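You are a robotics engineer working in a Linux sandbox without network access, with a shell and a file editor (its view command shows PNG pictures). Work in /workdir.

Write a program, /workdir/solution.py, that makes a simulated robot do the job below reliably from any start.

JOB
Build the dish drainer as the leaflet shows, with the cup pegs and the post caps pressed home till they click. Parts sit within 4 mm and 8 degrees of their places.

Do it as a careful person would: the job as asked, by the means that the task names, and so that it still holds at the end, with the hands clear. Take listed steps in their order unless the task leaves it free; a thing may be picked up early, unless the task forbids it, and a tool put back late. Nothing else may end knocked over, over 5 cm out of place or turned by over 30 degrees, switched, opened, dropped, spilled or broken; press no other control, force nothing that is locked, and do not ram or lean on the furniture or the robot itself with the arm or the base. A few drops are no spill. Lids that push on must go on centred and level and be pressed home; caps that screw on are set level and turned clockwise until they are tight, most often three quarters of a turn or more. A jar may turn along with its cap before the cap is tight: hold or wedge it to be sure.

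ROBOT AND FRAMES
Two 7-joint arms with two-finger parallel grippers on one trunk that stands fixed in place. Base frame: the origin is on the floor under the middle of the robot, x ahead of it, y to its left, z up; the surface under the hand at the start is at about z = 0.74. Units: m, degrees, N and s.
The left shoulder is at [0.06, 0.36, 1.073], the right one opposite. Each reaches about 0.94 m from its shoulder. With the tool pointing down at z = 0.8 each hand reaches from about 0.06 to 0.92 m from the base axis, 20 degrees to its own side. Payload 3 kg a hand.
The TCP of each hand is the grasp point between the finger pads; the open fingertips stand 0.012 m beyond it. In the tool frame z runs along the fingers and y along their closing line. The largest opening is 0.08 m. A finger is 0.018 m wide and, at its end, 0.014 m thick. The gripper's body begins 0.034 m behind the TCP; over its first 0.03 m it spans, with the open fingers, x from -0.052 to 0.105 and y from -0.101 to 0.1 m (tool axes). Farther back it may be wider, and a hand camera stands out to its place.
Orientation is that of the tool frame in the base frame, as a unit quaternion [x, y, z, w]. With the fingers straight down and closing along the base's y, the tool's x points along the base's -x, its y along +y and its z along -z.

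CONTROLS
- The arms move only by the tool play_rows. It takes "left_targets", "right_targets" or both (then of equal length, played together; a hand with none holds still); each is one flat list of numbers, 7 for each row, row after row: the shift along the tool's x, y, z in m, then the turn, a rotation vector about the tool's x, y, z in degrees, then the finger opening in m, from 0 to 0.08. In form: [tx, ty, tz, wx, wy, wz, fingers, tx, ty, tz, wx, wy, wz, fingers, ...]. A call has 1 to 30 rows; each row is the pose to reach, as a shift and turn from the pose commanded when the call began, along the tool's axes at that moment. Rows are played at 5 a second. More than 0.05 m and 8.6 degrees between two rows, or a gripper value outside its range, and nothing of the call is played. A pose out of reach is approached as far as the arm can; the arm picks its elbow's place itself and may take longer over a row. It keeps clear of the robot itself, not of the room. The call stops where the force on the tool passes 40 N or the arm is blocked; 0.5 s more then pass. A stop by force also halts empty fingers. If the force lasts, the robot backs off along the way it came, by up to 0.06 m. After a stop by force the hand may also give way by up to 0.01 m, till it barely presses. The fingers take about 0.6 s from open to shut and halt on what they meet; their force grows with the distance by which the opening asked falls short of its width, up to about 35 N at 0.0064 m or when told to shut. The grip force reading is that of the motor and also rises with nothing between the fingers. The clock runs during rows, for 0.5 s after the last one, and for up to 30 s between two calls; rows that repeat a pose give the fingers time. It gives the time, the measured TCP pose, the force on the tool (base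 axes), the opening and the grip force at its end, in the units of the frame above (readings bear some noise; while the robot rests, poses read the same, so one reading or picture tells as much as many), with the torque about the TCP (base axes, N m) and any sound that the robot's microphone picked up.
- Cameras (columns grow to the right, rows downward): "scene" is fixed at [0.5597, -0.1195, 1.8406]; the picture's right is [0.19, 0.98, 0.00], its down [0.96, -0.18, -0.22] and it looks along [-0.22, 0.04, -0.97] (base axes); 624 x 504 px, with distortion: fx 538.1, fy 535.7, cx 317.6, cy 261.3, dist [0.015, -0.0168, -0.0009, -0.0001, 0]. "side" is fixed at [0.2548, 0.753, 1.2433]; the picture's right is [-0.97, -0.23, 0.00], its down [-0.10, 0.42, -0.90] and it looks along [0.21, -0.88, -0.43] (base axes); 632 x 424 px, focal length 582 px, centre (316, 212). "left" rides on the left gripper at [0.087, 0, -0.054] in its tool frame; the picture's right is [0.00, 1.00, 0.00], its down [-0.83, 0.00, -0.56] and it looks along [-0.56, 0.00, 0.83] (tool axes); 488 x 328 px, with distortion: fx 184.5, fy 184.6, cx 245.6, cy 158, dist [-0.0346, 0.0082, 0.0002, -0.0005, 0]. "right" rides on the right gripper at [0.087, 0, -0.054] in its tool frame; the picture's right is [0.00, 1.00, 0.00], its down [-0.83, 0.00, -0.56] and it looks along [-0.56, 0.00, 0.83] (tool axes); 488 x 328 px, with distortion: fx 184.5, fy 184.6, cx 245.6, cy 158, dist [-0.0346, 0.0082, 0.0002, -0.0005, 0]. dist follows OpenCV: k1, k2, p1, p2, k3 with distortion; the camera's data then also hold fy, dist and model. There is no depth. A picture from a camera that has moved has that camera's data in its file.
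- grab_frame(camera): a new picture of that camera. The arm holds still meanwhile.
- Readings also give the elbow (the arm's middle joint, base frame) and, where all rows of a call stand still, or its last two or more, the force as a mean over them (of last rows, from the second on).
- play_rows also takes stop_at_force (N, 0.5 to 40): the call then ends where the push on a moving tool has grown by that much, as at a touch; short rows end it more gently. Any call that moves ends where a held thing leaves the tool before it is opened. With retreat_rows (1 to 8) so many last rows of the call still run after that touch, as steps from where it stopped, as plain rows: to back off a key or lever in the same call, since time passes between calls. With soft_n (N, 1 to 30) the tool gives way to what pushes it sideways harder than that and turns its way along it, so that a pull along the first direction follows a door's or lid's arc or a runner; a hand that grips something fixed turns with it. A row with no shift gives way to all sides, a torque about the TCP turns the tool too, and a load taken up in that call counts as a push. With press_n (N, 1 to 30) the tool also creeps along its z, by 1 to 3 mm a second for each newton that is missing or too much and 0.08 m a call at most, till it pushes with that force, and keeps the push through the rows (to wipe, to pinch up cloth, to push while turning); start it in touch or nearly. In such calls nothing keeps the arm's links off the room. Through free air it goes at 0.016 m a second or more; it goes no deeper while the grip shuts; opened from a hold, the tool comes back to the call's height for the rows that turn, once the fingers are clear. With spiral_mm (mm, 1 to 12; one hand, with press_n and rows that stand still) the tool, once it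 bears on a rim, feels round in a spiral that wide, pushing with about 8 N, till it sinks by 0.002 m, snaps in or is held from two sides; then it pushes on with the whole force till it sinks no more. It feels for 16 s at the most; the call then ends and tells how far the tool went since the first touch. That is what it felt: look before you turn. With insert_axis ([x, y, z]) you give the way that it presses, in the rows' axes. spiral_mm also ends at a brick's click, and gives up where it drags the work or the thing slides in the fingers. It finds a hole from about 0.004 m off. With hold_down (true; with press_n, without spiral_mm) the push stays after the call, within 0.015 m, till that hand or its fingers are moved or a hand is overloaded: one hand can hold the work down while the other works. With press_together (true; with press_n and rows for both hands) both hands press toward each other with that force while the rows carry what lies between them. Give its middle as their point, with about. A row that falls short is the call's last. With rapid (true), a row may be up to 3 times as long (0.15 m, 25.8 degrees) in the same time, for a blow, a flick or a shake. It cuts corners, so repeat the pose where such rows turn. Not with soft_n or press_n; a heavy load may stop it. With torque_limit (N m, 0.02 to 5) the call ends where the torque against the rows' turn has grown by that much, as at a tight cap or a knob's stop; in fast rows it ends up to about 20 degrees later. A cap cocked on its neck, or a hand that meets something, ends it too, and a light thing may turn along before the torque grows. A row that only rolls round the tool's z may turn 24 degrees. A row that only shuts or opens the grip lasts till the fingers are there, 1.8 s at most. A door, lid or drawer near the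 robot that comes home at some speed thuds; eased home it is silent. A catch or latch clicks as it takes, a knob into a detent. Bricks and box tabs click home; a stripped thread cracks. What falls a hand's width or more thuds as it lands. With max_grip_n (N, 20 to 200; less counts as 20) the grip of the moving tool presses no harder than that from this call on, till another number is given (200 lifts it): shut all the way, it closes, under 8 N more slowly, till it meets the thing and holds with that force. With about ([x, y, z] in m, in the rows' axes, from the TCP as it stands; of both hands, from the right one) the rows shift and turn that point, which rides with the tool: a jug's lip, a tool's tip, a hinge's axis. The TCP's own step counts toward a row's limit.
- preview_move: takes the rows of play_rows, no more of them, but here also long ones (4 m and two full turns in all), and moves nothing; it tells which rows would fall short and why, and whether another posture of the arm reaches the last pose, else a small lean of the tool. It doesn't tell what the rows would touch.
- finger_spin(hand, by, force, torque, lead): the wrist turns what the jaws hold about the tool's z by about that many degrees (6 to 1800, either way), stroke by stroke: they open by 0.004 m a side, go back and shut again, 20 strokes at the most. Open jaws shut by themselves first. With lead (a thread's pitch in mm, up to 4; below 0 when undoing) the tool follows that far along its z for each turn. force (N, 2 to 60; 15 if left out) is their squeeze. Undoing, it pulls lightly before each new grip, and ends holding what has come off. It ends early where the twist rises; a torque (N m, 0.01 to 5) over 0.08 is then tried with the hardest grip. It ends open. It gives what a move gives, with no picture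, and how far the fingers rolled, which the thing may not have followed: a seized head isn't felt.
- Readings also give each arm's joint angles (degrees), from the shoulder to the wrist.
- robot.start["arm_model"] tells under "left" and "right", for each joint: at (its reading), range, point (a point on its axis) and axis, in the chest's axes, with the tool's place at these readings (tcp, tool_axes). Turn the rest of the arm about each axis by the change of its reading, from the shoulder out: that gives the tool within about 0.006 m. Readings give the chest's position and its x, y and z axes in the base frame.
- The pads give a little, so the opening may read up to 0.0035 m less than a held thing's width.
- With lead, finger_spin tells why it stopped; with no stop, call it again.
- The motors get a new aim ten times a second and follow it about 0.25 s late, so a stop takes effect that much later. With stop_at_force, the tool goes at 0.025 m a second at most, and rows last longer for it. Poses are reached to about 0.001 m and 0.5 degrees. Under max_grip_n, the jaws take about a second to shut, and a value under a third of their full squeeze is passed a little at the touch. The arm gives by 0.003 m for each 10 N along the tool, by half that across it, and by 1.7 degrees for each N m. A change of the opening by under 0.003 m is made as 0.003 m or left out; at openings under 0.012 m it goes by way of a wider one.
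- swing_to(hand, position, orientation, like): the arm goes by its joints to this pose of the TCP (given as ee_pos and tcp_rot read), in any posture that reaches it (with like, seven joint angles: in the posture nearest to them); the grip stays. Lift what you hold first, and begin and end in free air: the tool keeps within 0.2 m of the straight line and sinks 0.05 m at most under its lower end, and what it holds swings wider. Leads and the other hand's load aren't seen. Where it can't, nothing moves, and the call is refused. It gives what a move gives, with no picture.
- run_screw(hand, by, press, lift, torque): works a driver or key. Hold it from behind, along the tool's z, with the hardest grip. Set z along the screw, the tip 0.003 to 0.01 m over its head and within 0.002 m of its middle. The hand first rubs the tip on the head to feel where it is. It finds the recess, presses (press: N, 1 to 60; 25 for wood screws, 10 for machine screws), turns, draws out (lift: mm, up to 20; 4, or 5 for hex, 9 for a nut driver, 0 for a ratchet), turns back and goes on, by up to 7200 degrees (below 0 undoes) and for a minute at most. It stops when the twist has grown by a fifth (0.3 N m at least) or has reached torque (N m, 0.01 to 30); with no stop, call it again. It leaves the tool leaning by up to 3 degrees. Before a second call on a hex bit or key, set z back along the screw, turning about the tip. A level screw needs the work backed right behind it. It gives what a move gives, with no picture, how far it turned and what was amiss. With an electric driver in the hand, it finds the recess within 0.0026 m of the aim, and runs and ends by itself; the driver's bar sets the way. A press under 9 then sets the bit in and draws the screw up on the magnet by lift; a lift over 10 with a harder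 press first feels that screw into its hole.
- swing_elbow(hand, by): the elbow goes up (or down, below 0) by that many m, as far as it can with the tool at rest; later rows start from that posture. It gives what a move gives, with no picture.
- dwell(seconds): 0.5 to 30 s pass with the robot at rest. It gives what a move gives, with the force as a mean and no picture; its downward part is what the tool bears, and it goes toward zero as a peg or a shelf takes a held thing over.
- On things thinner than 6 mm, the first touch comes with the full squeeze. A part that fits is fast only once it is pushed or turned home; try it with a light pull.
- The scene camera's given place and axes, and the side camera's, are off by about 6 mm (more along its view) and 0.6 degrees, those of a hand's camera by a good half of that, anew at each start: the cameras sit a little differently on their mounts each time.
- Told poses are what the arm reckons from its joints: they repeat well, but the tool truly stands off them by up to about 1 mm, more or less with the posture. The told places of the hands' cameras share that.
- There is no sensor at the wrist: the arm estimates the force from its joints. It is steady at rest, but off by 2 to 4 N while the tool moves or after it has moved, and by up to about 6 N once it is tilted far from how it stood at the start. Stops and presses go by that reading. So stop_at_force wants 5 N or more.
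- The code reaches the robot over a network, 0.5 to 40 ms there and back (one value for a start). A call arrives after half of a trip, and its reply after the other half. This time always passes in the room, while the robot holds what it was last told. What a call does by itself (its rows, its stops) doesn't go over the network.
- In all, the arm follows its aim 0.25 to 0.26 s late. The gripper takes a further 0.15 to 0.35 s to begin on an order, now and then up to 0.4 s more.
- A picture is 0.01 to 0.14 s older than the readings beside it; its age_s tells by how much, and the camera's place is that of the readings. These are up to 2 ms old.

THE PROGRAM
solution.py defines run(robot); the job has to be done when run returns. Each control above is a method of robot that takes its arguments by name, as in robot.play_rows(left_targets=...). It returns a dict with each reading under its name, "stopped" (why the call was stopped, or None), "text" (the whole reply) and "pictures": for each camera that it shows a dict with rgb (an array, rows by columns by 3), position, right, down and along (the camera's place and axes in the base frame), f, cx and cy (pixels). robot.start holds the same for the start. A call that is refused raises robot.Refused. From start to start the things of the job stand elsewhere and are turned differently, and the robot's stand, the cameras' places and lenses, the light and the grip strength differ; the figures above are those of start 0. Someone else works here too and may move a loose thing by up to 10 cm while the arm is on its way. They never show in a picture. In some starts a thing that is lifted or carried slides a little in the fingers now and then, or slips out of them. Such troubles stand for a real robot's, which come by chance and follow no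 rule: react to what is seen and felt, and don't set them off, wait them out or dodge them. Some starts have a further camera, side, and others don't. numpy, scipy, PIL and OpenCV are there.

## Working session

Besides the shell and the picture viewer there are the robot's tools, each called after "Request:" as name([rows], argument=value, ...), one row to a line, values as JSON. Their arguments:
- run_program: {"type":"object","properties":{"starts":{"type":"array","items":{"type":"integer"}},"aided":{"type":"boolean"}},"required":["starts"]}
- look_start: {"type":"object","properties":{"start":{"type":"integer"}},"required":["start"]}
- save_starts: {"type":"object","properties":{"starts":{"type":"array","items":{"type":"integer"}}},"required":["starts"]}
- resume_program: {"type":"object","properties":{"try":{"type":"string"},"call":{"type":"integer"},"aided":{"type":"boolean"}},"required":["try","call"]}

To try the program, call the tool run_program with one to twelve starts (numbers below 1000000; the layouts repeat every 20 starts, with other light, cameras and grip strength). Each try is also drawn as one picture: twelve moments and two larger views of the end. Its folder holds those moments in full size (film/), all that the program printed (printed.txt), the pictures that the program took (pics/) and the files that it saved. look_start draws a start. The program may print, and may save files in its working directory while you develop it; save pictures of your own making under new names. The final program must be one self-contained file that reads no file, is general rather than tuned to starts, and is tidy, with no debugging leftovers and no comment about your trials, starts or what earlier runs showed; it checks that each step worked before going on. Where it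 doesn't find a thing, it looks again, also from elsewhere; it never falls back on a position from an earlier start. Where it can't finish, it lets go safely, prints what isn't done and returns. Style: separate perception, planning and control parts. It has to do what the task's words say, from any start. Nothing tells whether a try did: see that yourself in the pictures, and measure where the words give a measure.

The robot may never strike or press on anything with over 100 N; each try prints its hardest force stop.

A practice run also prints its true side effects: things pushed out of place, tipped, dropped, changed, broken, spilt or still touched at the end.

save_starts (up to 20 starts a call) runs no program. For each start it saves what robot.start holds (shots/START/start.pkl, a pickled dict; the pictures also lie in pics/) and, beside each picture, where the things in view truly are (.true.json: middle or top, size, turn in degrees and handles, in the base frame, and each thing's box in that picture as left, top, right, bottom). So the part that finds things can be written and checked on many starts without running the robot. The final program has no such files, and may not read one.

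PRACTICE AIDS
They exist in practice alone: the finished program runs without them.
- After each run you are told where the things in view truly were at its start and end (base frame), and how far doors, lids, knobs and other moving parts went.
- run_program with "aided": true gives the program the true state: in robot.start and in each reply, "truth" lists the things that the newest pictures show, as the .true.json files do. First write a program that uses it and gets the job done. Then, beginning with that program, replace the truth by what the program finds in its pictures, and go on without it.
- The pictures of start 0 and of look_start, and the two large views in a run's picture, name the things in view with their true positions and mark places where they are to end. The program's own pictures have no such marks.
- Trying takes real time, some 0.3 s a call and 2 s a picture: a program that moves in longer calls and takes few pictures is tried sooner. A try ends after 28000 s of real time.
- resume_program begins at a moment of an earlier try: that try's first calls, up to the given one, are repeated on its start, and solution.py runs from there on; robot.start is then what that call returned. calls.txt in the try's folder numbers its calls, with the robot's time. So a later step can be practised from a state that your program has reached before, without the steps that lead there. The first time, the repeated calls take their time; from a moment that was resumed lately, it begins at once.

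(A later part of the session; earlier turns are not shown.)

```bash
cd /workdir/dev; cat p0_head.py p3_world.py
```

```text
"""Build the dish drainer: hoops, pegs, pots, posts, rails and caps, in the leaflet's order.

Perception fits models of the parts to the edges in the hand cameras' pictures.
Planning chooses the arm and a grasp that clears everything around it.
Control moves the arms, with guarded contacts. The job ties the three together.
Units are metres and degrees; a pose is a 4 x 4 matrix.
"""
import copy
import itertools
from collections import namedtuple

import cv2
import numpy as np
from scipy.spatial import cKDTree
from scipy.spatial.transform import Rotation

# ---------------------------------------------------------------------------
# Geometry
# ---------------------------------------------------------------------------

MM = 0.001


def pose(x=0.0, y=0.0, z=0.0, yaw=0.0, pitch=0.0, roll=0.0):
    result = np.eye(4)
    result[:3, :3] = Rotation.from_euler("ZYX", [yaw, pitch, roll], degrees=True).as_matrix()
    result[:3, 3] = x, y, z
    return result


def twist(vector):
    """The pose given by a shift and a rotation vector."""
    result = np.eye(4)
    result[:3, :3] = Rotation.from_rotvec(vector[3:], degrees=True).as_matrix()
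    result[:3, 3] = vector[:3]
    return result


def difference(start, end):
    """The shift and rotation vector from start to end, in the axes of start."""
    step = inverse(start) @ end
    return np.r_[step[:3, 3], Rotation.from_matrix(step[:3, :3]).as_rotvec(degrees=True)]


def inverse(frame):
    return np.linalg.inv(frame)


def carry(frame, points):
    return np.asarray(points) @ frame[:3, :3].T + frame[:3, 3]


def shifted(frame, x=0.0, y=0.0, z=0.0):
    return pose(x, y, z) @ frame


def at_height(frame, z):
    return shifted(frame, z=z - frame[2, 3])


def heading(frame):
    return np.degrees(np.arctan2(frame[1, 0], frame[0, 0]))


def tilt(frame):
    return np.degrees(np.arccos(np.clip(frame[2, 2], -1, 1)))


def upright(frame):
    return pose(*frame[:3, 3], heading(frame))


def about(height, change):
    return pose(z=height) @ change @ pose(z=-height)


def wrap(angle, period=360.0):
    return (angle + period / 2) % period - period / 2


def apart(one, other):
    """The level distance between two poses."""
    return np.linalg.norm(one[:2, 3] - other[:2, 3])


def unit(vectors):
    return vectors / np.maximum(np.linalg.norm(vectors, axis=-1, keepdims=True), 1e-12)


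def spaced(low, high, step):
    return np.linspace(low, high, max(2, int(np.ceil((high - low) / step)) + 1))


def lattice(*lines):
    return np.array(list(itertools.product(*lines)))



def best_views(views, place, count=2):
    """The views that show a place most sharply."""
    point = place[None, :3, 3]
    views = [view for view in views if view.sees(point, view.cover(()))[0]]
    return sorted(views, key=lambda view: -view.merit(point[0]))[:count]


def sits_at(shape, place, slot):
    """Whether a part at this pose is down in its seat."""
    x, y, z = carry(inverse(slot) @ place, [0, 0, 0.01]) - (0, 0, 0.01)
    turn = wrap(heading(place) - heading(slot), 180) if shape.symmetry else 0
    level = shape is not RAIL or abs(place[2, 1]) * 0.165 < 0.004
    return np.hypot(x, y) < 0.004 and abs(z) < 0.004 and abs(turn) < 4 and tilt(place) < 9 and level


def between(one, other):
    """The level gap between two things."""
    return cKDTree(one.tops[:, :2]).query(other.tops[:, :2])[0].min()


class Thing:
    """A shape at a pose, with the model and support by which it was found, and its seat in the drainer."""

    def __init__(self, shape, place, model=None, support=1.0, seat=None):
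        self.shape, self.pose, self.model, self.support, self.seat = shape, place, model or shape, support, seat
        self.trapped = self.hopeless = False

    @property
    def fallen(self):
        return tilt(self.pose) > 10

    @property
    def middle(self):
        return carry(self.pose, [0, 0, self.shape.height / 2])

    @property
    def points(self):
        return carry(self.pose, self.shape.points)

    @property
    def solids(self):
        return [carry(self.pose, solid) for solid in self.shape.solids]

    @property
    def tops(self):
        return highest(self.points) if self.fallen else carry(self.pose, self.shape.tops)

    def rest_on_table(self):
        """Set it on the table's top, if it has been measured to stand about there or to lie below it."""
        if self.shape not in IN_RACK and not self.fallen and self.pose[2, 3] < TABLE + 0.006:
            self.pose = at_height(upright(self.pose), TABLE)
        self.pose = shifted(self.pose, z=max(TABLE - self.points[:, 2].min(), 0))

    def overlaps(self, others):
        """Whether it shares ground with any of the others."""
        if any(other.shape is self.shape and apart(self.pose, other.pose) < 0.02 for other in others):
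            return True
        ground = cKDTree(np.concatenate([other.tops[:, :2] for other in others]))
        return (ground.query(self.tops[::3, :2])[0] < 0.005).mean() > 0.3


class World:
    """What is known of the table: the base, the racks, the leaflet, the loose parts, the built ones (with
    their poses on the base), the highest that other things (the clutter) may stand, and the bench: the
    bare stretch of the table that belongs to this job."""

    def __init__(self, base):
        self.base, self.racks, self.loose, self.hands = base, [], [], []
        self.built, self.holes, self.first_views = {}, {}, []
        self.table = self.bench = np.ones(table_grid(CELL, 0).shape[:2], bool)
        self.clutter = self.leaflet = np.zeros((0, 3))

    def slot(self, shape, index):
        """Where a part is to go; rails and caps follow the pins of the posts as these were measured."""
        place = ON_BASE[shape][index]
        posts = {RAIL: (2 * index, 2 * index + 1), CAP: (index,)}.get(shape, ())
        if posts and all((POST, post) in self.built for post in posts):
            pins = np.array([carry(self.built[POST, post], [0, 0, POST.height]) for post in posts])
            x, y, _ = pins[-1] - pins[0]
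            place = pose(*pins.mean(0)[:2], place[2, 3], -np.degrees(np.arctan2(x, y)))
        return self.base @ place

    def open_slots(self, shape):
        return [index for index in range(len(ON_BASE[shape])) if (shape, index) not in self.built]

    def free_holes(self, shape):
        return [hole for hole in self.holes.get(shape, ())
                if all(part.fallen or apart(hole, part.pose) > 0.01 for part in self.loose)]

    def fitted(self, shape, index, place):
        self.built[shape, index] = inverse(self.base) @ (place if shape is POST else self.slot(shape, index))

    def take_in(self, part):
        """Enter a part that was found: as built, if it sits in a place that needs no click."""
        for index in self.open_slots(part.shape) if HANDLING[part.shape].margin else ():
            if sits_at(part.shape, part.pose, self.slot(part.shape, index)):
                self.fitted(part.shape, index, part.pose)
                return
        self.loose.append(part)

    def parts(self, shape):
        return [part for part in self.loose if part.shape is shape and not part.hopeless]

    def strays(self, shape):
        """The parts to be retrieved before another one of this shape is fitted."""
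        return [part for part in self.loose if not part.hopeless and (
            part.trapped or (part.fallen and (part.shape is shape or self.on_base(pose(*part.middle)))))]

    def movable(self, part):
        """The other loose parts that can be taken out of this part's way."""
        return [other for other in self.loose if other is not part and not (other.fallen or other.hopeless)]

    def part_in(self, seat):
        return Thing(seat[0], self.base @ self.built[seat], seat=seat)

    def things(self, *left_out):
        loose = [thing for thing in self.hands + self.loose if thing not in left_out]
        return [Thing(BASE, self.base)] + self.racks + [self.part_in(seat) for seat in self.built] + loose

    def solids(self, *left_out):
        return [solid for thing in self.things(*left_out) for solid in thing.solids]

    def tops(self, *left_out):
        return np.concatenate([self.leaflet] + [thing.tops for thing in self.things(*left_out)])

    def changed(self, gone=(), come=()):
        """The world as it would be with some loose parts gone and others come."""
        scene = copy.copy(self)
        scene.loose = [part for part in self.loose if part not in gone] + list(come)
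        return scene

    def without(self, seats):
        """The world as it would be with these built parts gone."""
        scene = copy.copy(self)
        scene.built = {seat: place for seat, place in self.built.items() if seat not in seats}
        return scene

    def loosened(self):
        """The world with those built parts counted as loose that can simply be lifted out again."""
        held = {(RAIL, index // 2) for shape, index in self.built if shape is CAP}
        held |= {(POST, 2 * index + end) for shape, index in self.built if shape is RAIL for end in (0, 1)}
        free = [(shape, index) for shape, index in self.built if HANDLING[shape].margin and (shape, index) not in held]
        return self.without(free).changed(come=[self.part_in(seat) for seat in free])

    def at_step(self, shape):
        """The world as it will be when the parts of this shape are due."""
        done = ORDER[:ORDER.index(shape)]
        later = self.changed([part for part in self.loose if part.shape in done])
        later.built = {(kind, index): place for kind in done for index, place in enumerate(ON_BASE[kind])}
        later.built.update(self.built)
        return later

    def on_table(self, points):
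        return self.table[cells(points)]

    def on_base(self, place, margin=0.0):
        return (np.abs(difference(self.base, place)[:2]) < BASE.box[0, 1, :2] + margin).all()

    def is_printed(self, point):
        """Whether a point lies under the leaflet, whose pictures show the parts too."""
        return cKDTree(self.leaflet[:, :2]).query(point[:2])[0] < 0.006

    def standing(self, views, guess, radius):
        """A thing that stands on the table within the radius of a guess, as these views show it."""
        shape, near = guess.shape, best_views(views, pose(*guess.middle))
        variants = nudges((-1.5, 0, 1.5)) if shape.symmetry else nudges()
        found = fit(near, shape, guess.pose, None, self.solids(guess), radius, variants)
        return Thing(shape, found.pose, support=found.support * (found.count > 30))

    def candidates(self, views, shape):
        """Unknown things on the table that look like this shape, the most alike first."""
        known = self.things()
        guesses = [Thing(shape, place) for place in spot_standing(views, shape, 20 if shape.symmetry else 60)]
        things = [self.standing(views, guess, 0.006) for guess in guesses
                  if self.on_table(guess.middle[None])[0] and not self.is_printed(guess.middle)
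                  and not guess.overlaps(known)]
        return sorted(things, key=lambda thing: -thing.support)

    def find_racks(self, views):
        """Find each rack together with the parts that stand in it."""
        plates = [plate.pose @ pose(yaw=turn) for plate in self.candidates(views, RACK)[:6] for turn in (0, 180)]
        for kinds in ((HOOP,), (PEG, POST)):
            rack = stocked_rack(*kinds)
            fits = [fit(best_views(views, plate, 3), rack, plate, radius=0.005) for plate in plates]
            best = max(fits, key=lambda found: found.support, default=None)
            note('rack', best, [round(float(f.support), 2) for f in fits])  # DEBUG
            if best and best.support > 0.63 and not self.parts(kinds[0]):
                self.racks.append(Thing(RACK, best.pose))
                parts = [Thing(kind, best.pose @ place) for kind in kinds for place in IN_RACK[kind]]
                self.holes.update({kind: [part.pose for part in parts] for kind in kinds})
                self.loose += parts

    def find_leaflet(self, views):
        """Find the leaflet; if it does not show clearly, it counts as clutter."""
        guesses = [guess for guess in spot_standing(views, LEAFLET, 30)
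                   if difference(self.base, guess)[0] > 0.1 and self.on_table(carry(guess, [(0.1, 0, 0)]))[0]]
        fits = [fit(best_views(views, guess, 5), LEAFLET, guess, radius=0.02) for guess in guesses[:3]]
        best = max(fits, key=lambda found: found.support, default=None)
        note('leaflet', best, [round(float(f.support), 2) for f in fits])  # DEBUG
        if best and best.support > 0.4:
            self.leaflet = Thing(LEAFLET, best.pose).tops

    def admit(self, part, support):
        """Enter a standing part, if one like it is missed and it shows with this support."""
        if part.shape in self.missing() and part.support > support and not part.overlaps(self.things()):
            note(part.shape.name, part.pose, round(part.support, 2))  # DEBUG
            self.loose.append(part)

    def screens(self, *left_out):
        """The solids of the parts, which may hide a fallen one."""
        return [solid for thing in self.things(*left_out) if thing.shape not in (BASE, RACK) for solid in thing.solids]

    def refresh(self, views, centre):
        """Follow the parts on the table near a place, which a falling part may have shifted."""
        for part in self.loose:
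            if part.shape.mark and not part.fallen and np.linalg.norm((part.middle - centre)[:2]) < 0.25:
                variants = nudges((-4, -2, 0, 2, 4)) if part.shape is RAIL else nudges()
                near = best_views(views, part.pose, 3)
                found = fit(near, part.shape, part.pose, None, self.solids(part), 0.015, variants)
                if found.support > 0.65 and found.count > 40:
                    part.pose = found.pose

    def fits_in_holes(self, views, shape):
        """Fits for a part that has dropped into a rack's holes or into a place on the base."""
        holes = self.free_holes(shape) + [self.slot(shape, index) for index in self.open_slots(shape)]
        model = shape.sunk(0.019) if shape in IN_RACK else shape
        for hole in holes:
            near = best_views(views, shifted(hole, z=shape.height), 4)
            if len(near) > 1:
                found = fit(near, model, hole, SEATED * (1, 1, 6, 1, 1, 1), self.solids(), 0.002, leanings(shape))
                if found.support > 0.72 or not self.on_base(hole) or self.is_new(model, found):
                    yield found, model

    def fits_by_signs(self, views, shape, centre, radius):
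        """Fits for a part that lies anyhow within the radius of the centre."""
        others = np.r_[self.clutter, self.leaflet]
        clutter, masks = cKDTree(others[others[:, 2] > TABLE + 0.035, :2]), self.screens()
        screens = self.screens(*self.parts(RAIL)) if shape is not RAIL else masks
        for sign, (heights, most) in itertools.product(SIGNS[shape], ((LYING_HEIGHTS, 9), (PERCHED_HEIGHTS, 6))):
            reach = radius + sign.mark.points.max() + 0.01
            area = np.repeat(centre[:2], 2) + np.array([-1, 1, -1, 1]) * reach
            marks = [mark for mark in spot(views, sign.mark, heights, 80, area, masks)
                     if self.on_table(mark[None, :3, 3])[0] and clutter.query(mark[:2, 3])[0] > CELL]
            for mark in marks[:most]:
                near = best_views(views, mark, 4)
                if len(near) > 1:
                    found = follow_sign(near, sign, mark, screens)
                    sure = found.support > 0.75 and not self.on_base(mark)
                    if found.count > 130 and (sure or (found.support > 0.5 and self.is_new(sign.model, found))):
                        yield found, sign.model

    def is_new(self, model, found):
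        """Whether the edges of a fit were not there when the table was first surveyed."""
        before = fit(best_views(self.first_views, found.pose, 4), model, found.pose, SEATED)
        return before.support < 0.5 * found.support

    def bears(self, part, doubt):
        """Whether the table or one of the job's things bears the part, and it is no picture on the leaflet."""
        foot = part.points[:, 2].min()
        under = any(between(part, thing) < 0.01 for thing in self.things())
        return foot > TABLE - doubt and (foot < TABLE + doubt + 0.006 or under) and not self.is_printed(part.middle)

    def find_stray(self, views, shape, centre, radius, doubt):
        """Parts of this shape that may be near a place, in whatever pose, the likeliest first.

        The doubt is the error in height that these views may leave.
        """
        taken, strays = [thing.middle for thing in self.things() if thing.shape is shape], []
        fits = [*self.fits_in_holes(views, shape), *self.fits_by_signs(views, shape, centre, radius)]
        for found, model in sorted(fits, key=lambda entry: -entry[0].support * min(entry[0].count, 100)):
            part = Thing(shape, found.pose, model, found.support)
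            anew = all(np.linalg.norm(part.middle - other) > 0.015 for other in taken)
            sound = found.support > 0.55 and found.count > 40 and self.bears(part, doubt)
            if found.support > 0.5: note('   stray', shape.name, part.middle, round(tilt(part.pose)), round(found.support, 2), found.count, anew, sound)  # DEBUG
            if anew and sound and np.linalg.norm((part.middle - centre)[:2]) < 1.5 * radius:
                part.rest_on_table()
                strays.append(part)
                taken.append(part.middle)
        return strays

    def missing(self):
        return [shape for shape in ORDER if len(self.parts(shape)) < len(self.open_slots(shape))]

    def survey(self, views):
        """Map the table, and find what is still missed, if it shows beyond doubt."""
        self.first_views = views
        self.table, heights = map_table(views, self.base)
        self.find_leaflet(views)
        if len(self.racks) < 2:
            self.find_racks(views)
        for shape in self.missing():
            for part in self.candidates(views, shape) if shape.mark else ():
                self.admit(part, 0.77)
        grid = table_grid(CELL, TABLE + heights)
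        tops = self.tops()[:, :2]
        known = cKDTree(self.tops(*self.parts(CAP))[:, :2]).query(grid[..., :2])[0] < 0.03
        self.clutter = grid[~known & (heights > 0.035)]
        bare = (heights == 0) | (cKDTree(tops).query(grid[..., :2])[0] < 0.03)
        self.bench = self.table & bare & (grid[..., 1] < tops[:, 1].max() + 0.05)
```

```bash
cd /workdir; ls runs | tail -15; grep -E "SLIP|TROUBLE|FOUND|RESCUE|HOPELESS|NUDGE|SLIDE|LAY|ASIDE" runs/038_start53/log.txt | cut -c1-200 | head -80; grep -c HUNT runs/038_start53/log.txt
```

```text
036_start7
036_start9
037_start44
037_start45
037_start46
037_start47
037_start48
037_start49
037_start50
037_start51
037_start52
037_start53
037_start54
037_start55
038_start53
300 SLIDE left 1 (0.4803 -0.1288 0.7408 -1.1) (0.4623 -0.1462 0.7408 -1.1)
306 TROUBLE a post cap has gone astray
316 FOUND post cap [0.41 0.07 0.75] 0 None
316 SLIDE left 1 (0.4732 -0.1341 0.7400 0.2) (0.5132 -0.1339 0.7400 0.2)
323 TROUBLE a post cap has gone astray
333 FOUND post cap [0.41 0.07 0.75] 0 None
333 HOPELESS post cap [0.41 0.07 0.75]
333 TROUBLE a post cap has gone astray
378 FOUND post cap [0.58 -0.3 0.75] 66 None
378 HOPELESS post cap [0.58 -0.3 0.75]
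378 TROUBLE a post cap has gone astray
428 FOUND post cap [0.46 -0.2 0.76] 173 None
428 HOPELESS post cap [0.46 -0.2 0.76]
428 TROUBLE a post cap has gone astray
498 FOUND post cap [0.54 -0.2 0.75] 90 None
498 HOPELESS post cap [0.54 -0.2 0.75]
498 TROUBLE a post cap has gone astray
558 FOUND post cap [0.54 -0.14 0.75] 75 None
558 HOPELESS post cap [0.54 -0.14 0.75]
558 TROUBLE a post cap has gone astray
568 FOUND post cap [0.6 -0.3 0.79] 89 None
568 HOPELESS post cap [0.6 -0.3 0.79]
568 TROUBLE a post cap has gone astray
598 FOUND post cap [0.54 0.01 0.76] 72 None
598 HOPELESS post cap [0.54 0.01 0.76]
598 TROUBLE a post cap has gone astray
608 FOUND post cap [0.41 0.04 0.77] 72 None
608 HOPELESS post cap [0.41 0.04 0.77]
608 TROUBLE a post cap has gone astray
633 FOUND post cap [0.6 -0.17 0.76] 106 None
633 HOPELESS post cap [0.6 -0.17 0.76]
633 TROUBLE a post cap has gone astray
693 FOUND post cap [0.6 -0.27 0.76] 93 None
693 HOPELESS post cap [0.6 -0.27 0.76]
693 TROUBLE a post cap has gone astray
703 FOUND post cap [0.6 -0.21 0.76] 82 None
703 HOPELESS post cap [0.6 -0.21 0.76]
703 TROUBLE a post cap has gone astray
748 FOUND post cap [0.41 -0.3 0.76] 87 None
748 HOPELESS post cap [0.41 -0.3 0.76]
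748 TROUBLE a post cap has gone astray
788 FOUND post cap [0.58 0.04 0.76] 71 None
788 HOPELESS post cap [0.58 0.04 0.76]
788 TROUBLE a post cap has gone astray
843 FOUND post cap [0.41 -0.11 0.76] 91 None
843 HOPELESS post cap [0.41 -0.11 0.76]
843 TROUBLE a post cap has gone astray
923 FOUND post cap [0.61 -0.3 0.77] 100 None
923 HOPELESS post cap [0.61 -0.3 0.77]
923 TROUBLE a post cap has gone astray
1028 FOUND post cap [0.73 0.1 0.75] 113 None
1028 RESCUE post cap 3 left 33.3 False skew 0 [] [-7.64 1.47 13.2] [-90 -25 0] 0.037
1031 TROUBLE a post cap has gone astray
1111 FOUND post cap [0.41 -0.11 0.78] 92 None
1111 HOPELESS post cap [0.41 -0.11 0.78]
1111 TROUBLE a post cap has gone astray
100
```

```bash
cd /workdir/dev; sed -n 1,330p p4_plan.py
```

```text
# ---------------------------------------------------------------------------
# Planning
# ---------------------------------------------------------------------------

SIDES = {"left": 1, "right": -1}
OTHER = {"left": "right", "right": "left"}
LEANS = (0, 10, -10, 20, -20, 30, -30)
SKEWS = (0, 15, -15, 30, -30, 45, -45)
SHORTS = (0, 0.003, 0.006, 0.008, 0.0095)
EASY, HARD = 3.0, 5.0
PARKED_JOINTS = [-45, 0, 0, 135, 0, 45, -45]
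LANE = ((0, 0.24), (-0.15, 0.22), (-0.15, 0.1), (-0.15, -0.03), (-0.15, -0.22), (0, -0.25))

# A way for the hand to stand on a part: its turn about the part's axis, and the fingers' opening.
Stand = namedtuple("Stand", "cost turn opening")
Plan = namedtuple("Plan", "cost side part grip take put")
Grasp = namedtuple("Grasp", "cost side part grip skew width handed opening blockers", defaults=(0, ()))
Stroke = namedtuple("Stroke", "cost side start shift on_top")
NO_STAND = Stand(np.inf, 0, 0)


def shoulder(side):
    return np.array([0.06, 0.36 * SIDES[side], 1.073])


def bearing(side, tool):
    x, y, _ = tool[:3, 3] - shoulder(side)
    return np.degrees(np.arctan2(y, x))


def aimed(x, y, z, yaw=0.0, pitch=0.0, roll=0.0):
    """The tool's pose: pointing down with this yaw, and then leaning by the pitch and roll."""
    return pose(x, y, z, yaw) @ twist([0, 0, 0, roll, pitch, 0]) @ DOWN


def tool_angles(side, tool):
    """The tool's yaw, counted within the wrist's range, and its pitch and roll."""
    _, _, z, w = Rotation.from_matrix((tool @ DOWN)[:3, :3]).as_quat()
    yaw = 2 * np.degrees(np.arctan2(z, w))
    roll, pitch = difference(pose(yaw=yaw), tool @ DOWN)[3:5]
    middle = bearing(side, tool) - 45 * SIDES[side]
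    return np.array([middle + wrap(yaw - middle), pitch, roll])


def wrist(side, tool):
    """The middle of the wrist, which lies behind the hand and toward the shoulder."""
    behind = carry(tool, [0, 0, -0.21])
    toward = shoulder(side) - behind
    return behind + 0.088 * unit(toward - tool[:3, 2] * (toward @ tool[:3, 2]))


def stretch(side, tool):
    return np.linalg.norm(wrist(side, tool) - shoulder(side))


def strain(side, tool):
    """How awkward a pose is for the arm; infinite if it is out of reach."""
    yaw, towards = tool_angles(side, tool)[0], bearing(side, tool)
    near, far = sorted((stretch(side, tool), stretch(side, shifted(tool, z=0.12))))
    hand = carry(tool, [(0, 0, 0), (0, 0, -0.2)])[:, :2] - shoulder(OTHER[side])[:2]
    crosses = np.linalg.norm(hand, axis=1).min() < 0.3 or (hand[:, 1] * SIDES[side]).min() < -0.1
    if abs(yaw - towards + 45 * SIDES[side]) > 150 or near < 0.205 or far > 0.71 or crosses:
        return np.inf
    return abs(yaw - towards / 3) / 90 + max(0.24 - near, far - 0.66, 0) * 50


def within_reach(side, tool, reserve=0.03):
    """The pose, drawn toward the shoulder or away from it as far as the arm needs."""
    out = pose(yaw=bearing(side, tool))[:3, 0] * 0.01
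    while stretch(side, tool) > 0.715 - reserve:
        tool = shifted(tool, *-out)
    while stretch(side, tool) < 0.205 + reserve:
        tool = shifted(tool, *out)
    return tool


def parking(side):
    return aimed(0.38, 0.68 * SIDES[side], 1.08)


def viewpoint(side, x, y, height, yaw=0, pitch=0):
    """The tool's pose that puts its camera at this height over a place on the table."""
    tool = pose(x, y, TABLE + height, yaw, pitch) @ DOWN @ pose(*-CAMERA[:3, 3])
    return within_reach(side, tool)


def grip_on(shape, lean):
    """The tool's pose on a part; a leaning hand grips higher, to keep its fingertips off the ground."""
    handling = HANDLING[shape]
    height = handling.height + 0.009 * abs(np.sin(np.radians(lean)))
    return pose(z=height, yaw=handling.yaw, pitch=lean) @ DOWN


def gripping(place, grip):
    """The tool's pose for this grip on a part that may lean a little: the hand does not lean with it."""
    tool = upright(place) @ grip
    tool[:3, 3] = carry(place, grip[:3, 3])
    return tool


def settled(held, grip):
    """A part's pose in the tool frame once the pads have centred it and squared it up."""
    off = difference(np.eye(4), inverse(held @ grip))
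    return inverse(grip @ pose(off[0], 0, off[2], pitch=off[4]))


def gap(boxes, tool, tops):
    """The least room between these boxes of the hand and the points, on its way straight down."""
    down = -tool[2, :3]
    level = unit(np.cross(np.eye(3), down))
    normals = np.r_[level, -level, np.diag(np.sign(down))]
    normals = normals[np.linalg.norm(normals, axis=1) > 0.5]
    ends = normals @ boxes.mean(1).T + np.abs(normals) @ (boxes[:, 1] - boxes[:, 0]).T / 2
    distances = normals @ tool[:3, :3].T @ (tops - tool[:3, 3]).T
    return (distances[:, None] - ends[..., None]).max(0).min(initial=1.0)


def underside(boxes, tool):
    """The height of the lowest corner of these boxes of the hand."""
    return (carry(tool, boxes.mean(1))[:, 2] - (boxes[:, 1] - boxes[:, 0]) / 2 @ np.abs(tool[2, :3])).min()


def hand_room(side, tool, tops):
    lowest = underside(HAND, tool)
    if lowest < TABLE:
        return lowest - TABLE
    tops = tops[tops[:, 2] > lowest - 0.015]
    to_wrist = wrist(side, tool) - tops
    to_wrist[:, 2] = np.maximum(to_wrist[:, 2], 0)
    return min(lowest - TABLE, gap(HAND, tool, tops), np.linalg.norm(to_wrist, axis=1).min(initial=1.0) - 0.075)


def crowding(side, tool, width, tops, clutter):
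    """The cost of coming straight down to a pose, and the best opening for it.

    The clutter's heights are only upper bounds, so the hand may cut into them, at a price.
    """
    room = hand_room(side, tool, tops)
    if room < 0.003:
        return np.inf, 0
    room = min(room, hand_room(side, tool, clutter) - CELL / 2)
    if room < -0.02:
        return np.inf, 0
    tops = np.r_[tops, clutter]
    tops = tops[np.linalg.norm(tops[:, :2] - tool[:2, 3], axis=1) < width / 2 + 0.05]
    choices = []
    for slack, cost in ((0.007, 0), (0.005, 0.3), (0.0035, 0.7), (0.0025, 1.4)):
        free = gap(finger_boxes(width + 2 * slack), tool, tops)
        choices.append((cost + max(0.005 - free, 0) * 500 if free > 0.001 else np.inf, width + 2 * slack))
    cost, opening = min(choices)
    return cost + max(0.015 - room, 0) * 200, opening


def around(points, place, radius=0.26):
    return points[np.linalg.norm(points[:, :2] - place[:2, 3], axis=1) < radius]


def is_barred(side, tool, barred):
    return any(side == arm and (np.abs(tool - other) < (0.15, 0.15, 0.15, 0.01)).all() for arm, other in barred)


def best_stand(side, shape, place, grip, tops, clutter, barred=()):
    tops, clutter = around(tops, place), around(clutter, place)
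    step = shape.symmetry or (5 if shape is CAP else 15)
    tools = {turn: place @ pose(yaw=turn) @ grip for turn in range(0, 360, step)}
    best = NO_STAND
    for cost, turn in sorted((strain(side, tool), turn) for turn, tool in tools.items()):
        if cost >= best.cost:
            break
        if not is_barred(side, tools[turn], barred):
            more, opening = crowding(side, tools[turn], HANDLING[shape].width, tops, clutter)
            best = min(best, Stand(cost + more, turn, opening))
    return best


def plan_move(world, parts, target, barred=(), sides=tuple(SIDES)):
    """The best part, arm and grasp for bringing one of these parts to the target; None if none does."""
    shape, best = parts[0].shape, None
    beside = {part: world.tops(part) for part in parts}
    nearest = min(apart(part.pose, target) for part in parts)
    detours = {part: 5 * (apart(part.pose, target) - nearest) for part in parts}
    there = world.tops(*world.hands, *(parts if len(parts) == 1 else ()))
    clutter = world.clutter if target[2, 3] < TABLE + 0.005 else world.clutter[:0]
    for lean in LEANS:
        grip, cost = grip_on(shape, lean), abs(lean) / 10
        for side in sides:
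            if best and best.cost <= cost:
                return best
            put = best_stand(side, shape, target, grip, there, clutter, barred)
            for part in parts if put.cost < np.inf else ():
                take = best_stand(side, shape, upright(part.pose), grip, beside[part], world.clutter, barred)
                total = cost + put.cost + take.cost + detours[part]
                if total < (best.cost if best else np.inf):
                    best = Plan(total, side, part, grip, take, put)
    return best


def cost_to_take(world, part, place, leans=LEANS):
    """How hard it would be to pick the part up, if it stood at this place."""
    tops, best = world.tops(part), np.inf
    for lean in leans:
        for side in SIDES if best > abs(lean) / 10 else ():
            stand = best_stand(side, part.shape, place, grip_on(part.shape, lean), tops, world.clutter)
            best = min(best, stand.cost + abs(lean) / 10)
    return best


def free_places(world, part, starts, radius, margin):
    """Poses on the bare table where the part has room, shifted as little as may be from the starts."""
    edge = table_grid(CELL, 0)[~world.bench]
    ground = cKDTree(np.r_[world.tops(part), world.clutter, edge][:, :2])
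    outline = part.shape.points[:: 1 + len(part.shape.points) // 80]
    steps = (0.005, 0.02) if part.shape is RAIL else (0.02, 0.02)
    for x, y in sorted(lattice(*(spaced(-radius, radius, step) for step in steps)), key=np.linalg.norm):
        for start in starts:
            points = carry(start, outline) + (x, y, 0)
            if world.on_table(points).all() and ground.query(points[:, :2])[0].min() > margin:
                yield shifted(start, x, y)


def plan_setting_aside(world, part, suits, radius):
    """The nearest free place that suits, on the table or in the part's rack, and the move there."""
    here = at_height(upright(part.pose), TABLE)
    turns = (0, wrap(heading(world.base) - heading(here), 180)) if part.shape is RAIL else (0,)
    places = free_places(world, part, [here @ pose(yaw=turn) for turn in turns], radius, 0.012)
    if part.shape in IN_RACK:
        places = sorted(world.free_holes(part.shape), key=lambda hole: apart(hole, here))
    if not part.fallen and cost_to_take(world, part, upright(part.pose)) < np.inf:
        for place in itertools.islice(filter(suits, places), 30):
            plan = plan_move(world, [part], place)
            if plan:
                return plan, place
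    return None


def plan_clearing(world):
    """The next move for a loose part that the growing drainer would put out of the hands' reach."""
    for part in world.parts(RAIL) + world.parts(CAP):
        later = world.at_step(part.shape).changed(world.parts(RAIL))
        cost = cost_to_take(later, part, upright(part.pose))
        if cost > HARD and cost > cost_to_take(world, part, upright(part.pose)) + 1:
            move = plan_making_room(world, part)
            if move:
                return move
    return None


def plan_making_room(world, part):
    """Set the part aside, or else first a part that takes up the room for it."""
    def handy(scene, item, place):
        return cost_to_take(scene.at_step(item.shape), item, place, (0,)) < EASY

    def aside(scene, radius):
        return plan_setting_aside(scene, part, lambda place: handy(scene, part, place), radius)

    def out_of_the_way(other, wish):
        wished = Thing(part.shape, wish)

        def suits(place):
            moved = Thing(other.shape, place)
            return (apart(place, other.pose) > 0.004 and between(moved, wished) > 0.015
                    and handy(world.changed(come=[wished]), other, place)
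                    and handy(world.changed([other], [moved]), part, wish))

        return plan_setting_aside(world, other, suits, 0.2)

    move = aside(world, 0.1)
    for other in world.parts(RAIL) + world.parts(CAP):
        if move is None and other is not part and between(part, other) < 0.08:
            freed_move = aside(world.changed([other]), 0.1)
            move = freed_move and out_of_the_way(other, freed_move[1])
    return move or aside(world, 0.3)


def plan_relay(world, part, target):
    """A move to a place from which one arm can bring the part to the target."""
    def suits(place):
        moved = Thing(part.shape, place)
        scene = world.changed([part], [moved])
        return cost_to_take(scene, moved, place, (0,)) < EASY and plan_move(scene, [moved], target) is not None

    return plan_setting_aside(world, part, suits, 0.3)


def ways_to_grip(part):
    """The handles of a part that lies anyhow, each with a pose of the tool on it from above."""
    steps = range(0, 360, 15)
    turns = Rotation.from_euler("XY", lattice(steps, steps), degrees=True).as_matrix()
    for handle in HANDLES[part.shape]:
        frame = part.pose @ handle.frame
        if not handle.flat:
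            frame = frame @ pose(roll=-np.degrees(np.arctan2(frame[2, 1], frame[2, 2])))
        axes = frame[:3, :3] @ (turns[np.abs(turns[:, 1, 1]) > 0.99] if handle.flat else turns)
        for attitude in axes[(axes[:, 2, 2] < -0.65) & (np.abs(axes[:, 2, 1]) < 0.55)]:
            tool = frame.copy()
            tool[:3, :3] = attitude
            yield handle, tool


def offer(side, grip):
    """The giving hand's pose that shows a part upright, in mid air, to the other hand."""
    x, y, _ = grip[:3, 2]
    tool = pose(yaw=-80 * SIDES[side] - np.degrees(np.arctan2(y, x))) @ grip
    tool[:3, 3] = 0.36, -0.05 * SIDES[side], 0.95
    return tool


def leaves_room(shape, handle, grip):
    """Whether the other hand can take the part from above out of this grip."""
    camera_away = carry(inverse(grip), [0, 0, HANDLING[shape].height])[0] < 0
    return handle.spare and camera_away and abs(grip[2, 2]) < 0.3


def way_to_lay(shape, held):
    """The cost and the tool's pose for letting go of a part low over the table, upright if it can stand."""
    ways, fingers = [], finger_boxes(0.03)
    rolls = (45, -45) if shape is RAIL else ()
    for pitch, roll in [(pitch, 0) for pitch in range(-20, 61, 10)] + [(0, roll) for roll in rolls]:
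        tool = aimed(0, 0, 0, 0, pitch, roll)
        part = Thing(shape, tool @ held)
        foot = part.points[:, 2].min()
        lowest = min(foot, underside(fingers, tool) - 0.001, underside(HAND, tool) - 0.006)
        slant = abs(wrap(tilt(part.pose), 180 if shape is RAIL else 360))
        if shape in (CAP, RAIL) or (shape is POT and slant < 10):
            cost = max(slant - 25, slant / 10) / 10
        else:
            cost = (part.middle[2] - lowest) * 40
        ways.append((cost + (foot - lowest) * 40 + abs(pitch) / 100, at_height(tool, TABLE - lowest)))
```

```bash
cd /workdir/dev; sed -n 330,640p p4_plan.py
```

```text
        ways.append((cost + (foot - lowest) * 40 + abs(pitch) / 100, at_height(tool, TABLE - lowest)))
    return min(ways, key=lambda way: way[0])


def plan_laying_down(world, side, load, width, barred):
    """The tool's pose from which to let go of a load, at a free place that both hands reach."""
    part = way_to_lay(load.shape, load.pose)[1] @ load.pose
    x, y, _ = part[:3, 1 if load.shape is RAIL else 2]
    facing = wrap(heading(world.base), 180) - np.degrees(np.arctan2(y, x))
    turns = (90, -90) if load.shape is RAIL else (0, 45, -45, 90, -90, 180)
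    starts, tops = [pose(0.33, 0, 0, facing + turn) @ part for turn in turns], world.tops()
    lying = grasps(Thing(load.shape, part), SIDES) if tilt(part) > 60 else []
    retakes = [grasp for grasp in lying if grasp.handed and not grasp.skew][:6]

    def easy_to_retake(place):
        near, laid = around(tops, place), Thing(load.shape, shifted(place, z=0.002))
        return any(strain(grasp.side, place @ grasp.grip) < EASY
                   and grasp_cost(grasp._replace(part=laid), near, world.clutter)[0] < EASY for grasp in retakes)

    for margin, choosy in ((0.05, retakes), (0.03, retakes), (0.03, False), (0.012, False)):
        for place in itertools.islice(free_places(world, load, starts, 0.28, margin), 300):
            tool = place @ inverse(load.pose)
            cost = strain(side, tool) + crowding(side, tool, width, around(tops, tool), world.clutter)[0]
            if cost < HARD and not is_barred(side, tool, barred) and (not choosy or easy_to_retake(place)):
                return tool
    return None


def skewing(tool, skew):
    """A turn about the plumb line through the TCP."""
    return pose(*tool[:3, 3], skew) @ pose(*-tool[:3, 3])


def grasp_cost(grasp, tops, clutter):
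    """The cost of a grasp among these points, and the opening for it.

    Pads that stand askew to the part turn it as they close, and it needs room for that.
    """
    part, skew, slant = grasp.part, grasp.skew, np.radians(abs(grasp.skew))
    tool = part.pose @ grasp.grip
    cost, opening = crowding(grasp.side, tool, grasp.width / np.cos(slant) + 0.021 * np.tan(slant), tops, clutter)
    fingers = finger_boxes(opening)
    if cost == np.inf or opening > 0.08 or underside(fingers, tool) < TABLE + 0.0008:
        return np.inf, 0
    ready, boxes = tool @ pose(z=-0.03), np.r_[HAND, fingers]
    rooms = [gap(boxes, ready, np.r_[tops, part.tops]), gap(boxes, DOWN, carry(DOWN @ inverse(tool), part.points))]
    for turn in (skew / 2, skew) if skew else ():
        rooms.append(gap(part.shape.box, shifted(skewing(tool, turn) @ part.pose, z=0.007), tops) + 0.003)
    return (cost, opening) if min(rooms) > 0.001 else (np.inf, 0)


def hindrance(grasp, tops):
    """What these points add to the cost of a grasp."""
    return grasp_cost(grasp, tops, tops[:0])[0] - grasp_cost(grasp, tops[:0], tops[:0])[0]


def tip_grasps(cap):
    """Grasps on a cap, however it lies, by the pads' foremost corners: the hand keeps as far back as it can."""
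    choices = []
    for side, yaw, lean in itertools.product(SIDES, range(0, 360, 5), (-25, -20, 45)):
        tool = aimed(*cap.middle + (0, 0, 0.002), yaw, lean) @ pose(x=-0.005 * np.sign(lean))
        choices.append(Grasp(25, side, cap, inverse(cap.pose) @ tool, 0, HANDLING[CAP].width, False))
    return choices


def grasps(part, takers):
    """All grasps on a part that lies anyhow, whatever lies round it, the easiest first."""
    shape, choices = part.shape, []
    for handle, square in ways_to_grip(part):
        if underside(HAND, square @ pose(z=-SHORTS[-1])) < TABLE + 0.003:
            continue
        grip = inverse(part.pose) @ square
        cost = tilt(square @ DOWN) / 30 + abs(square[2, 1]) * 4 + np.linalg.norm(square[:3, 3] - part.middle) * 10
        laying = 5 + way_to_lay(shape, inverse(grip))[0]
        for side in SIDES:
            handed = (OTHER[side] in takers and leaves_room(shape, handle, grip)
                      and strain(side, offer(side, grip)) < np.inf)
            choices += [Grasp(cost + laying * (not handed) + abs(skew) / 5, side, part,
                              inverse(part.pose) @ skewing(square, skew) @ square, skew, handle.width, handed)
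                        for skew in (SKEWS[:3] if shape is RAIL else SKEWS)]
    return sorted(choices + (tip_grasps(part) if shape is CAP else []), key=lambda choice: choice.cost)


def takers_for(world, part, target, barred):
    """The arms that could bring a part down on the target."""
    tops = world.tops(part)
    return [side for side in SIDES if target is not None and any(
        best_stand(side, part.shape, target, grip_on(part.shape, lean), tops, tops[:0], barred).cost < np.inf
        for lean in LEANS)]


def plan_rescue(world, part, choices, barred, movable):
    """The best of these grasps on a part that lies anyhow.

    The grasp names those of the movable things that have to be taken out of its way first.
    """
    tops, clutter = around(world.tops(part, *movable), part.pose), around(world.clutter, part.pose)
    others = {other: near for other in movable if len(near := around(other.tops, part.pose))}
    best, least = None, np.inf
    for full in choices:
        if full.cost >= least:
            break
        if hand_room(full.side, part.pose @ full.grip @ pose(z=-SHORTS[-1]), tops) < 0.003:
            continue
        for short in SHORTS:
            grasp = full._replace(part=part, grip=full.grip @ pose(z=-short))
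            cost = full.cost + short * 150 + strain(grasp.side, part.pose @ grasp.grip)
            if cost >= least or is_barred(grasp.side, part.pose @ grasp.grip, barred):
                break
            if cost + grasp_cost(grasp, tops, clutter)[0] < least:
                blockers = [other for other, near in others.items() if hindrance(grasp, near) > HARD]
                staying = np.concatenate([tops] + [near for other, near in others.items() if other not in blockers])
                more, opening = grasp_cost(grasp, staying, clutter)
                cost += more + 10 * len(blockers)
                if cost < least:
                    best, least = grasp._replace(cost=cost, opening=opening, blockers=blockers), cost
    return best


def plan_stowing(world, blocker, grasp):
    """A move that takes a blocker out of a grasp's way, to where it can be picked up again."""
    def suits(place):
        tops = Thing(blocker.shape, place).tops
        return (hindrance(grasp, tops) < EASY
                and cost_to_take(world.changed([grasp.part]), blocker, place) < HARD)

    return plan_setting_aside(world, blocker, suits, 0.3)


def plan_unblocking(world, part, choices, barred):
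    """The grasp on a stray part and, if something stands in its way, the move that has to come first."""
    movable = world.movable(part)
    while (grasp := plan_rescue(world, part, choices, barred, movable)) and grasp.blockers:
        for blocker in sorted(grasp.blockers, key=lambda other: -other.middle[2]):
            if move := plan_stowing(world, blocker, grasp):
                return grasp, move
        movable = [other for other in movable if other not in grasp.blockers]
    return grasp, None


def ways_to_stroke(part, way):
    """Starts for the shut fingertips to shift a part this way: from behind it, or else bearing on its top."""
    sign, tops = SIGNS[part.shape][0], part.tops
    hand, half = np.r_[HAND, SHUT], sign.mark.points[:, 0].max() - 0.01
    spots = carry(part.pose @ sign.spine, lattice(spaced(-half, half, 0.03), [0], [0]))
    for spot, turn, pitch in itertools.product(spots, range(0, 360, 45), (0, 20, -20, 40, -40)):
        spot[2] = tops[np.linalg.norm(tops[:, :2] - spot[:2], axis=1) < 0.015, 2].max()
        tool = aimed(0, 0, 0, np.degrees(np.arctan2(way[1], way[0])) + turn, pitch)
        on_top = shifted(tool, *spot - carry(tool, [-0.009 * np.sign(pitch), 0, 0.012]))
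        behind = shifted(on_top, z=part.points[:, 2].min() + 0.004 - spot[2])
        while (room := gap(hand, behind, tops)) < 0.003:
            behind = shifted(behind, *(room - 0.005) * way)
        cost = abs(pitch) / 20 + turn % 90 / 45
        for side in SIDES:
            yield Stroke(cost + np.linalg.norm(spot - part.middle) * 10, side, behind, 0.004 * way, False)
            if tool[:3, 2] @ way > -0.05:
                yield Stroke(cost + 3 + (spot - part.middle) @ way * 10, side, on_top, 0 * way, True)


def is_clear(stroke, tops):
    tools = [shifted(stroke.start, *share * stroke.shift) for share in spaced(0, 1, 0.2)]
    return all(hand_room(stroke.side, tool, tops) > 0.004 and gap(SHUT, tool, tops) > 0.001
               and strain(stroke.side, tool) < HARD for tool in tools)


def slides(world, part, way, tops, barred):
    """The part as it slides ever farther along a free way, each time with the best stroke for that."""
    least, strokes = min(gap(part.shape.box, shifted(part.pose, z=0.005), tops) - 0.002, 0), None
    for distance in np.arange(0.015, 0.22, 0.015):
        shift = (distance + 0.008) * way
        if gap(part.shape.box, shifted(part.pose, *shift + (0, 0, 0.005)), tops) <= least:
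            return
        if not world.on_table(part.points + shift + 0.02 * way).all():
            return
        if strokes is None:
            strokes = [each for each in ways_to_stroke(part, way) if not is_barred(each.side, each.start, barred)]
            strokes.sort(key=lambda each: each.cost + strain(each.side, each.start))
        while strokes and not is_clear(stroke := strokes[0]._replace(shift=strokes[0].shift + shift), tops):
            strokes.pop(0)
        if not strokes:
            return
        yield distance, Thing(part.shape, shifted(part.pose, *distance * way)), stroke


def plan_nudge(world, part, choices, barred, depth=2):
    """The first of the strokes that bring a part, along free ways, to where it can be gripped."""
    tops = around(np.r_[world.tops(part), world.clutter], part.pose, 0.45)
    spine = heading(part.pose @ SIGNS[part.shape][0].spine)
    ways = [list(slides(world, part, pose(yaw=spine + turn)[:3, 0], tops, barred)) for turn in range(0, 360, 45)]
    for _, moved, stroke in sorted(sum(ways, []), key=lambda stop: stop[0] + stop[2].cost / 100):
        if plan_unblocking(world.changed([part], [moved]), moved, choices, ())[0]:
            return stroke
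    for _, moved, stroke in (way[-1] for way in ways if way and depth > 1):
        if plan_nudge(world.changed([part], [moved]), moved, choices, (), depth - 1):
            return stroke
    return None


def plan_sliding(world, place, barred):
    """The grasp on a fitted rail by which the whole drainer can slide to a place; None if it cannot."""
    others = np.concatenate([world.leaflet, world.clutter] + [thing.tops for thing in world.racks + world.loose])
    step = difference(world.base, place)
    rooms = [gap(BASE.box, world.base @ twist(share * step), others) for share in spaced(0, 1, 0.25)]
    if min(rooms) < np.clip(rooms[0] - 0.001, -0.003, 0.004) or not world.on_table(carry(place, BASE.points)).all():
        return None
    rails = [world.part_in(seat) for seat in world.built if seat[0] is RAIL]
    plans = [plan_move(world.without([rail.seat]), [rail], rail.pose, barred) for rail in rails]
    plans = [plan for plan in plans if plan and strain(plan.side, rail_grip(place, plan)) < HARD]
    return min(plans, key=lambda plan: plan.cost, default=None)


def rail_grip(base, plan):
    """The tool's pose on the fitted rail of this plan."""
    return base @ ON_BASE[RAIL][plan.part.seat[1]] @ pose(yaw=plan.take.turn) @ plan.grip


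def plan_drawing_off(world, part, choices, barred):
    """The shortest slide of the drainer that lays open a part beside it: the grasp for it, and its end."""
    scene, slots = copy.copy(world), world.open_slots(part.shape)
    for distance, turn in itertools.product((0.025, 0.04, 0.07, 0.1), range(0, 360, 45)):
        way = (world.base @ pose(yaw=turn))[:3, 0]
        place, scene.base = (shifted(world.base, *way * length) for length in (distance, distance - 0.004))
        if (world.base[:3, 3] - part.middle) @ way > 0 and (plan := plan_sliding(world, place, barred)):
            fits = all(takers_for(scene, part, scene.slot(part.shape, index), ()) for index in slots)
            if fits and (plan_unblocking(scene, part, choices, ())[0] or plan_nudge(scene, part, choices, (), 1)):
                return plan, place
    return None


def track(corners):
    """Points 1 cm apart along a level way."""
    legs = zip(corners, corners[1:])
    return np.concatenate([a + np.outer(spaced(0, 1, CELL / (np.linalg.norm(b - a) + 1e-6)), b - a) for a, b in legs])


def path(side, corners, step=0.045, turn=8.0):
    """Poses on straight lines from corner to corner, turning the way that the wrist's range allows."""
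    stations, tools = [np.r_[tool[:3, 3], tool_angles(side, tool)] for tool in corners], []
    for first, change in zip(stations, np.diff(stations, axis=0)):
        count = int(max(np.linalg.norm(change[:3]) / step, np.linalg.norm(change[3:]) / turn)) + 1
        tools += [aimed(*(first + change * k / count)) for k in range(1, count + 1)]
    return tools


def clear_heights(world, tools, load=None):
    """For each pose, the TCP's height at which the hand and its load clear what lies under and near them."""
    tops, step = np.r_[world.tops(), world.clutter], 0.004
    ground = np.full(table_grid(step, 0).shape[:2], TABLE + 0.01, np.float32)
    np.maximum.at(ground, cells(tops, step), tops[:, 2])
    ground = cv2.dilate(ground, cv2.getStructuringElement(cv2.MORPH_ELLIPSE, (11, 11)))
    carried = np.r_[HAND_POINTS, load.points] if load else HAND_POINTS
    hanging = [carry(at_height(tool, 0), carried) for tool in tools]
    return np.array([(ground[cells(points, step)] - points[:, 2]).max() for points in hanging]) + 0.035


def over_all(world, tool, load=None):
    """The pose, raised if need be to clear what lies under it."""
    return at_height(tool, max(tool[2, 3], clear_heights(world, [tool], load)[0])) if world else tool


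def plan_views(world, side, point, height, spread):
    """Poses that show a point from several sides; the hand keeps back from what would force it up."""
    tools = []
    for x, y in point[:2] + spread * np.array([(-0.3, 0), (-1.2, 0.8), (0.1, 1), (0.1, -1), (-1.2, -0.8)]):
        choices = {back: over_all(world, viewpoint(side, x - back, y, height, 0, 15 - 200 * back))
                   for back in (0, 0.05, 0.1)}
        tools.append(choices[min(choices, key=lambda back: (choices[back] @ CAMERA)[2, 3] + 0.7 * back)])
    return tools


def plan_route(world, side, start, end):
    """The corners of a way for a load: round tall things, among which a fallen part is out of reach."""
    tops = np.r_[world.tops(), world.clutter]
    tall = cKDTree(tops[tops[:, 2] > TABLE + 0.06, :2])
    facing = pose(*world.base[:2, 3], 1.0, wrap(heading(world.base), 180))
    lane = [facing @ pose(x, y) @ DOWN for x, y in LANE]
    lane = [tool[:2, 3] for tool in lane if 0.22 < stretch(side, tool) < 0.66]
    detours = [lane[first:last][::way] for first in range(len(lane)) for last in range(first, len(lane) + 1)
               for way in (1, -1)]

    def cost(corners):
        points = track(corners)
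        return (1 + 5 * np.clip(2 - tall.query(points)[0] / 0.04, 0, 1)).sum()

    return min(([start[:2, 3], *detour, end[:2, 3]] for detour in detours), key=cost)


def plan_way(world, side, start, end, load, direct):
    """Poses that lead up, across and down to the end; a load is carried as low as the things on its way allow."""
    corners = [start[:2, 3], end[:2, 3]]
    if load and load.shape not in (HOOP, RAIL) and not direct:
        corners = plan_route(world, side, start, end)
    angles = np.linspace(tool_angles(side, start), tool_angles(side, end), len(corners))
    height = max(start[2, 3], end[2, 3])
    way = [aimed(*corner, height, *angle) for corner, angle in zip(corners, angles)]
    tools = [within_reach(side, tool, 0.012) for tool in way[:1] + path(side, way, 0.025)]
    heights = clear_heights(world, tools, load) if world else np.zeros(len(tools))
    if not load:
        return [within_reach(side, at_height(tool, max(height, *heights)), 0.012) for tool in way] + [end]
    heights[[0, -1]] = np.maximum(heights[[0, -1]], (start[2, 3], end[2, 3]))
    ramps = 0.025 * np.abs(np.arange(len(tools)) - np.arange(len(tools))[:, None])
    note('  route', np.array(corners).ravel(), np.round((heights - ramps).max(1)[::2], 2))  # DEBUG
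    return [at_height(tool, z) for tool, z in zip(tools, (heights - ramps).max(1))] + [end]
```

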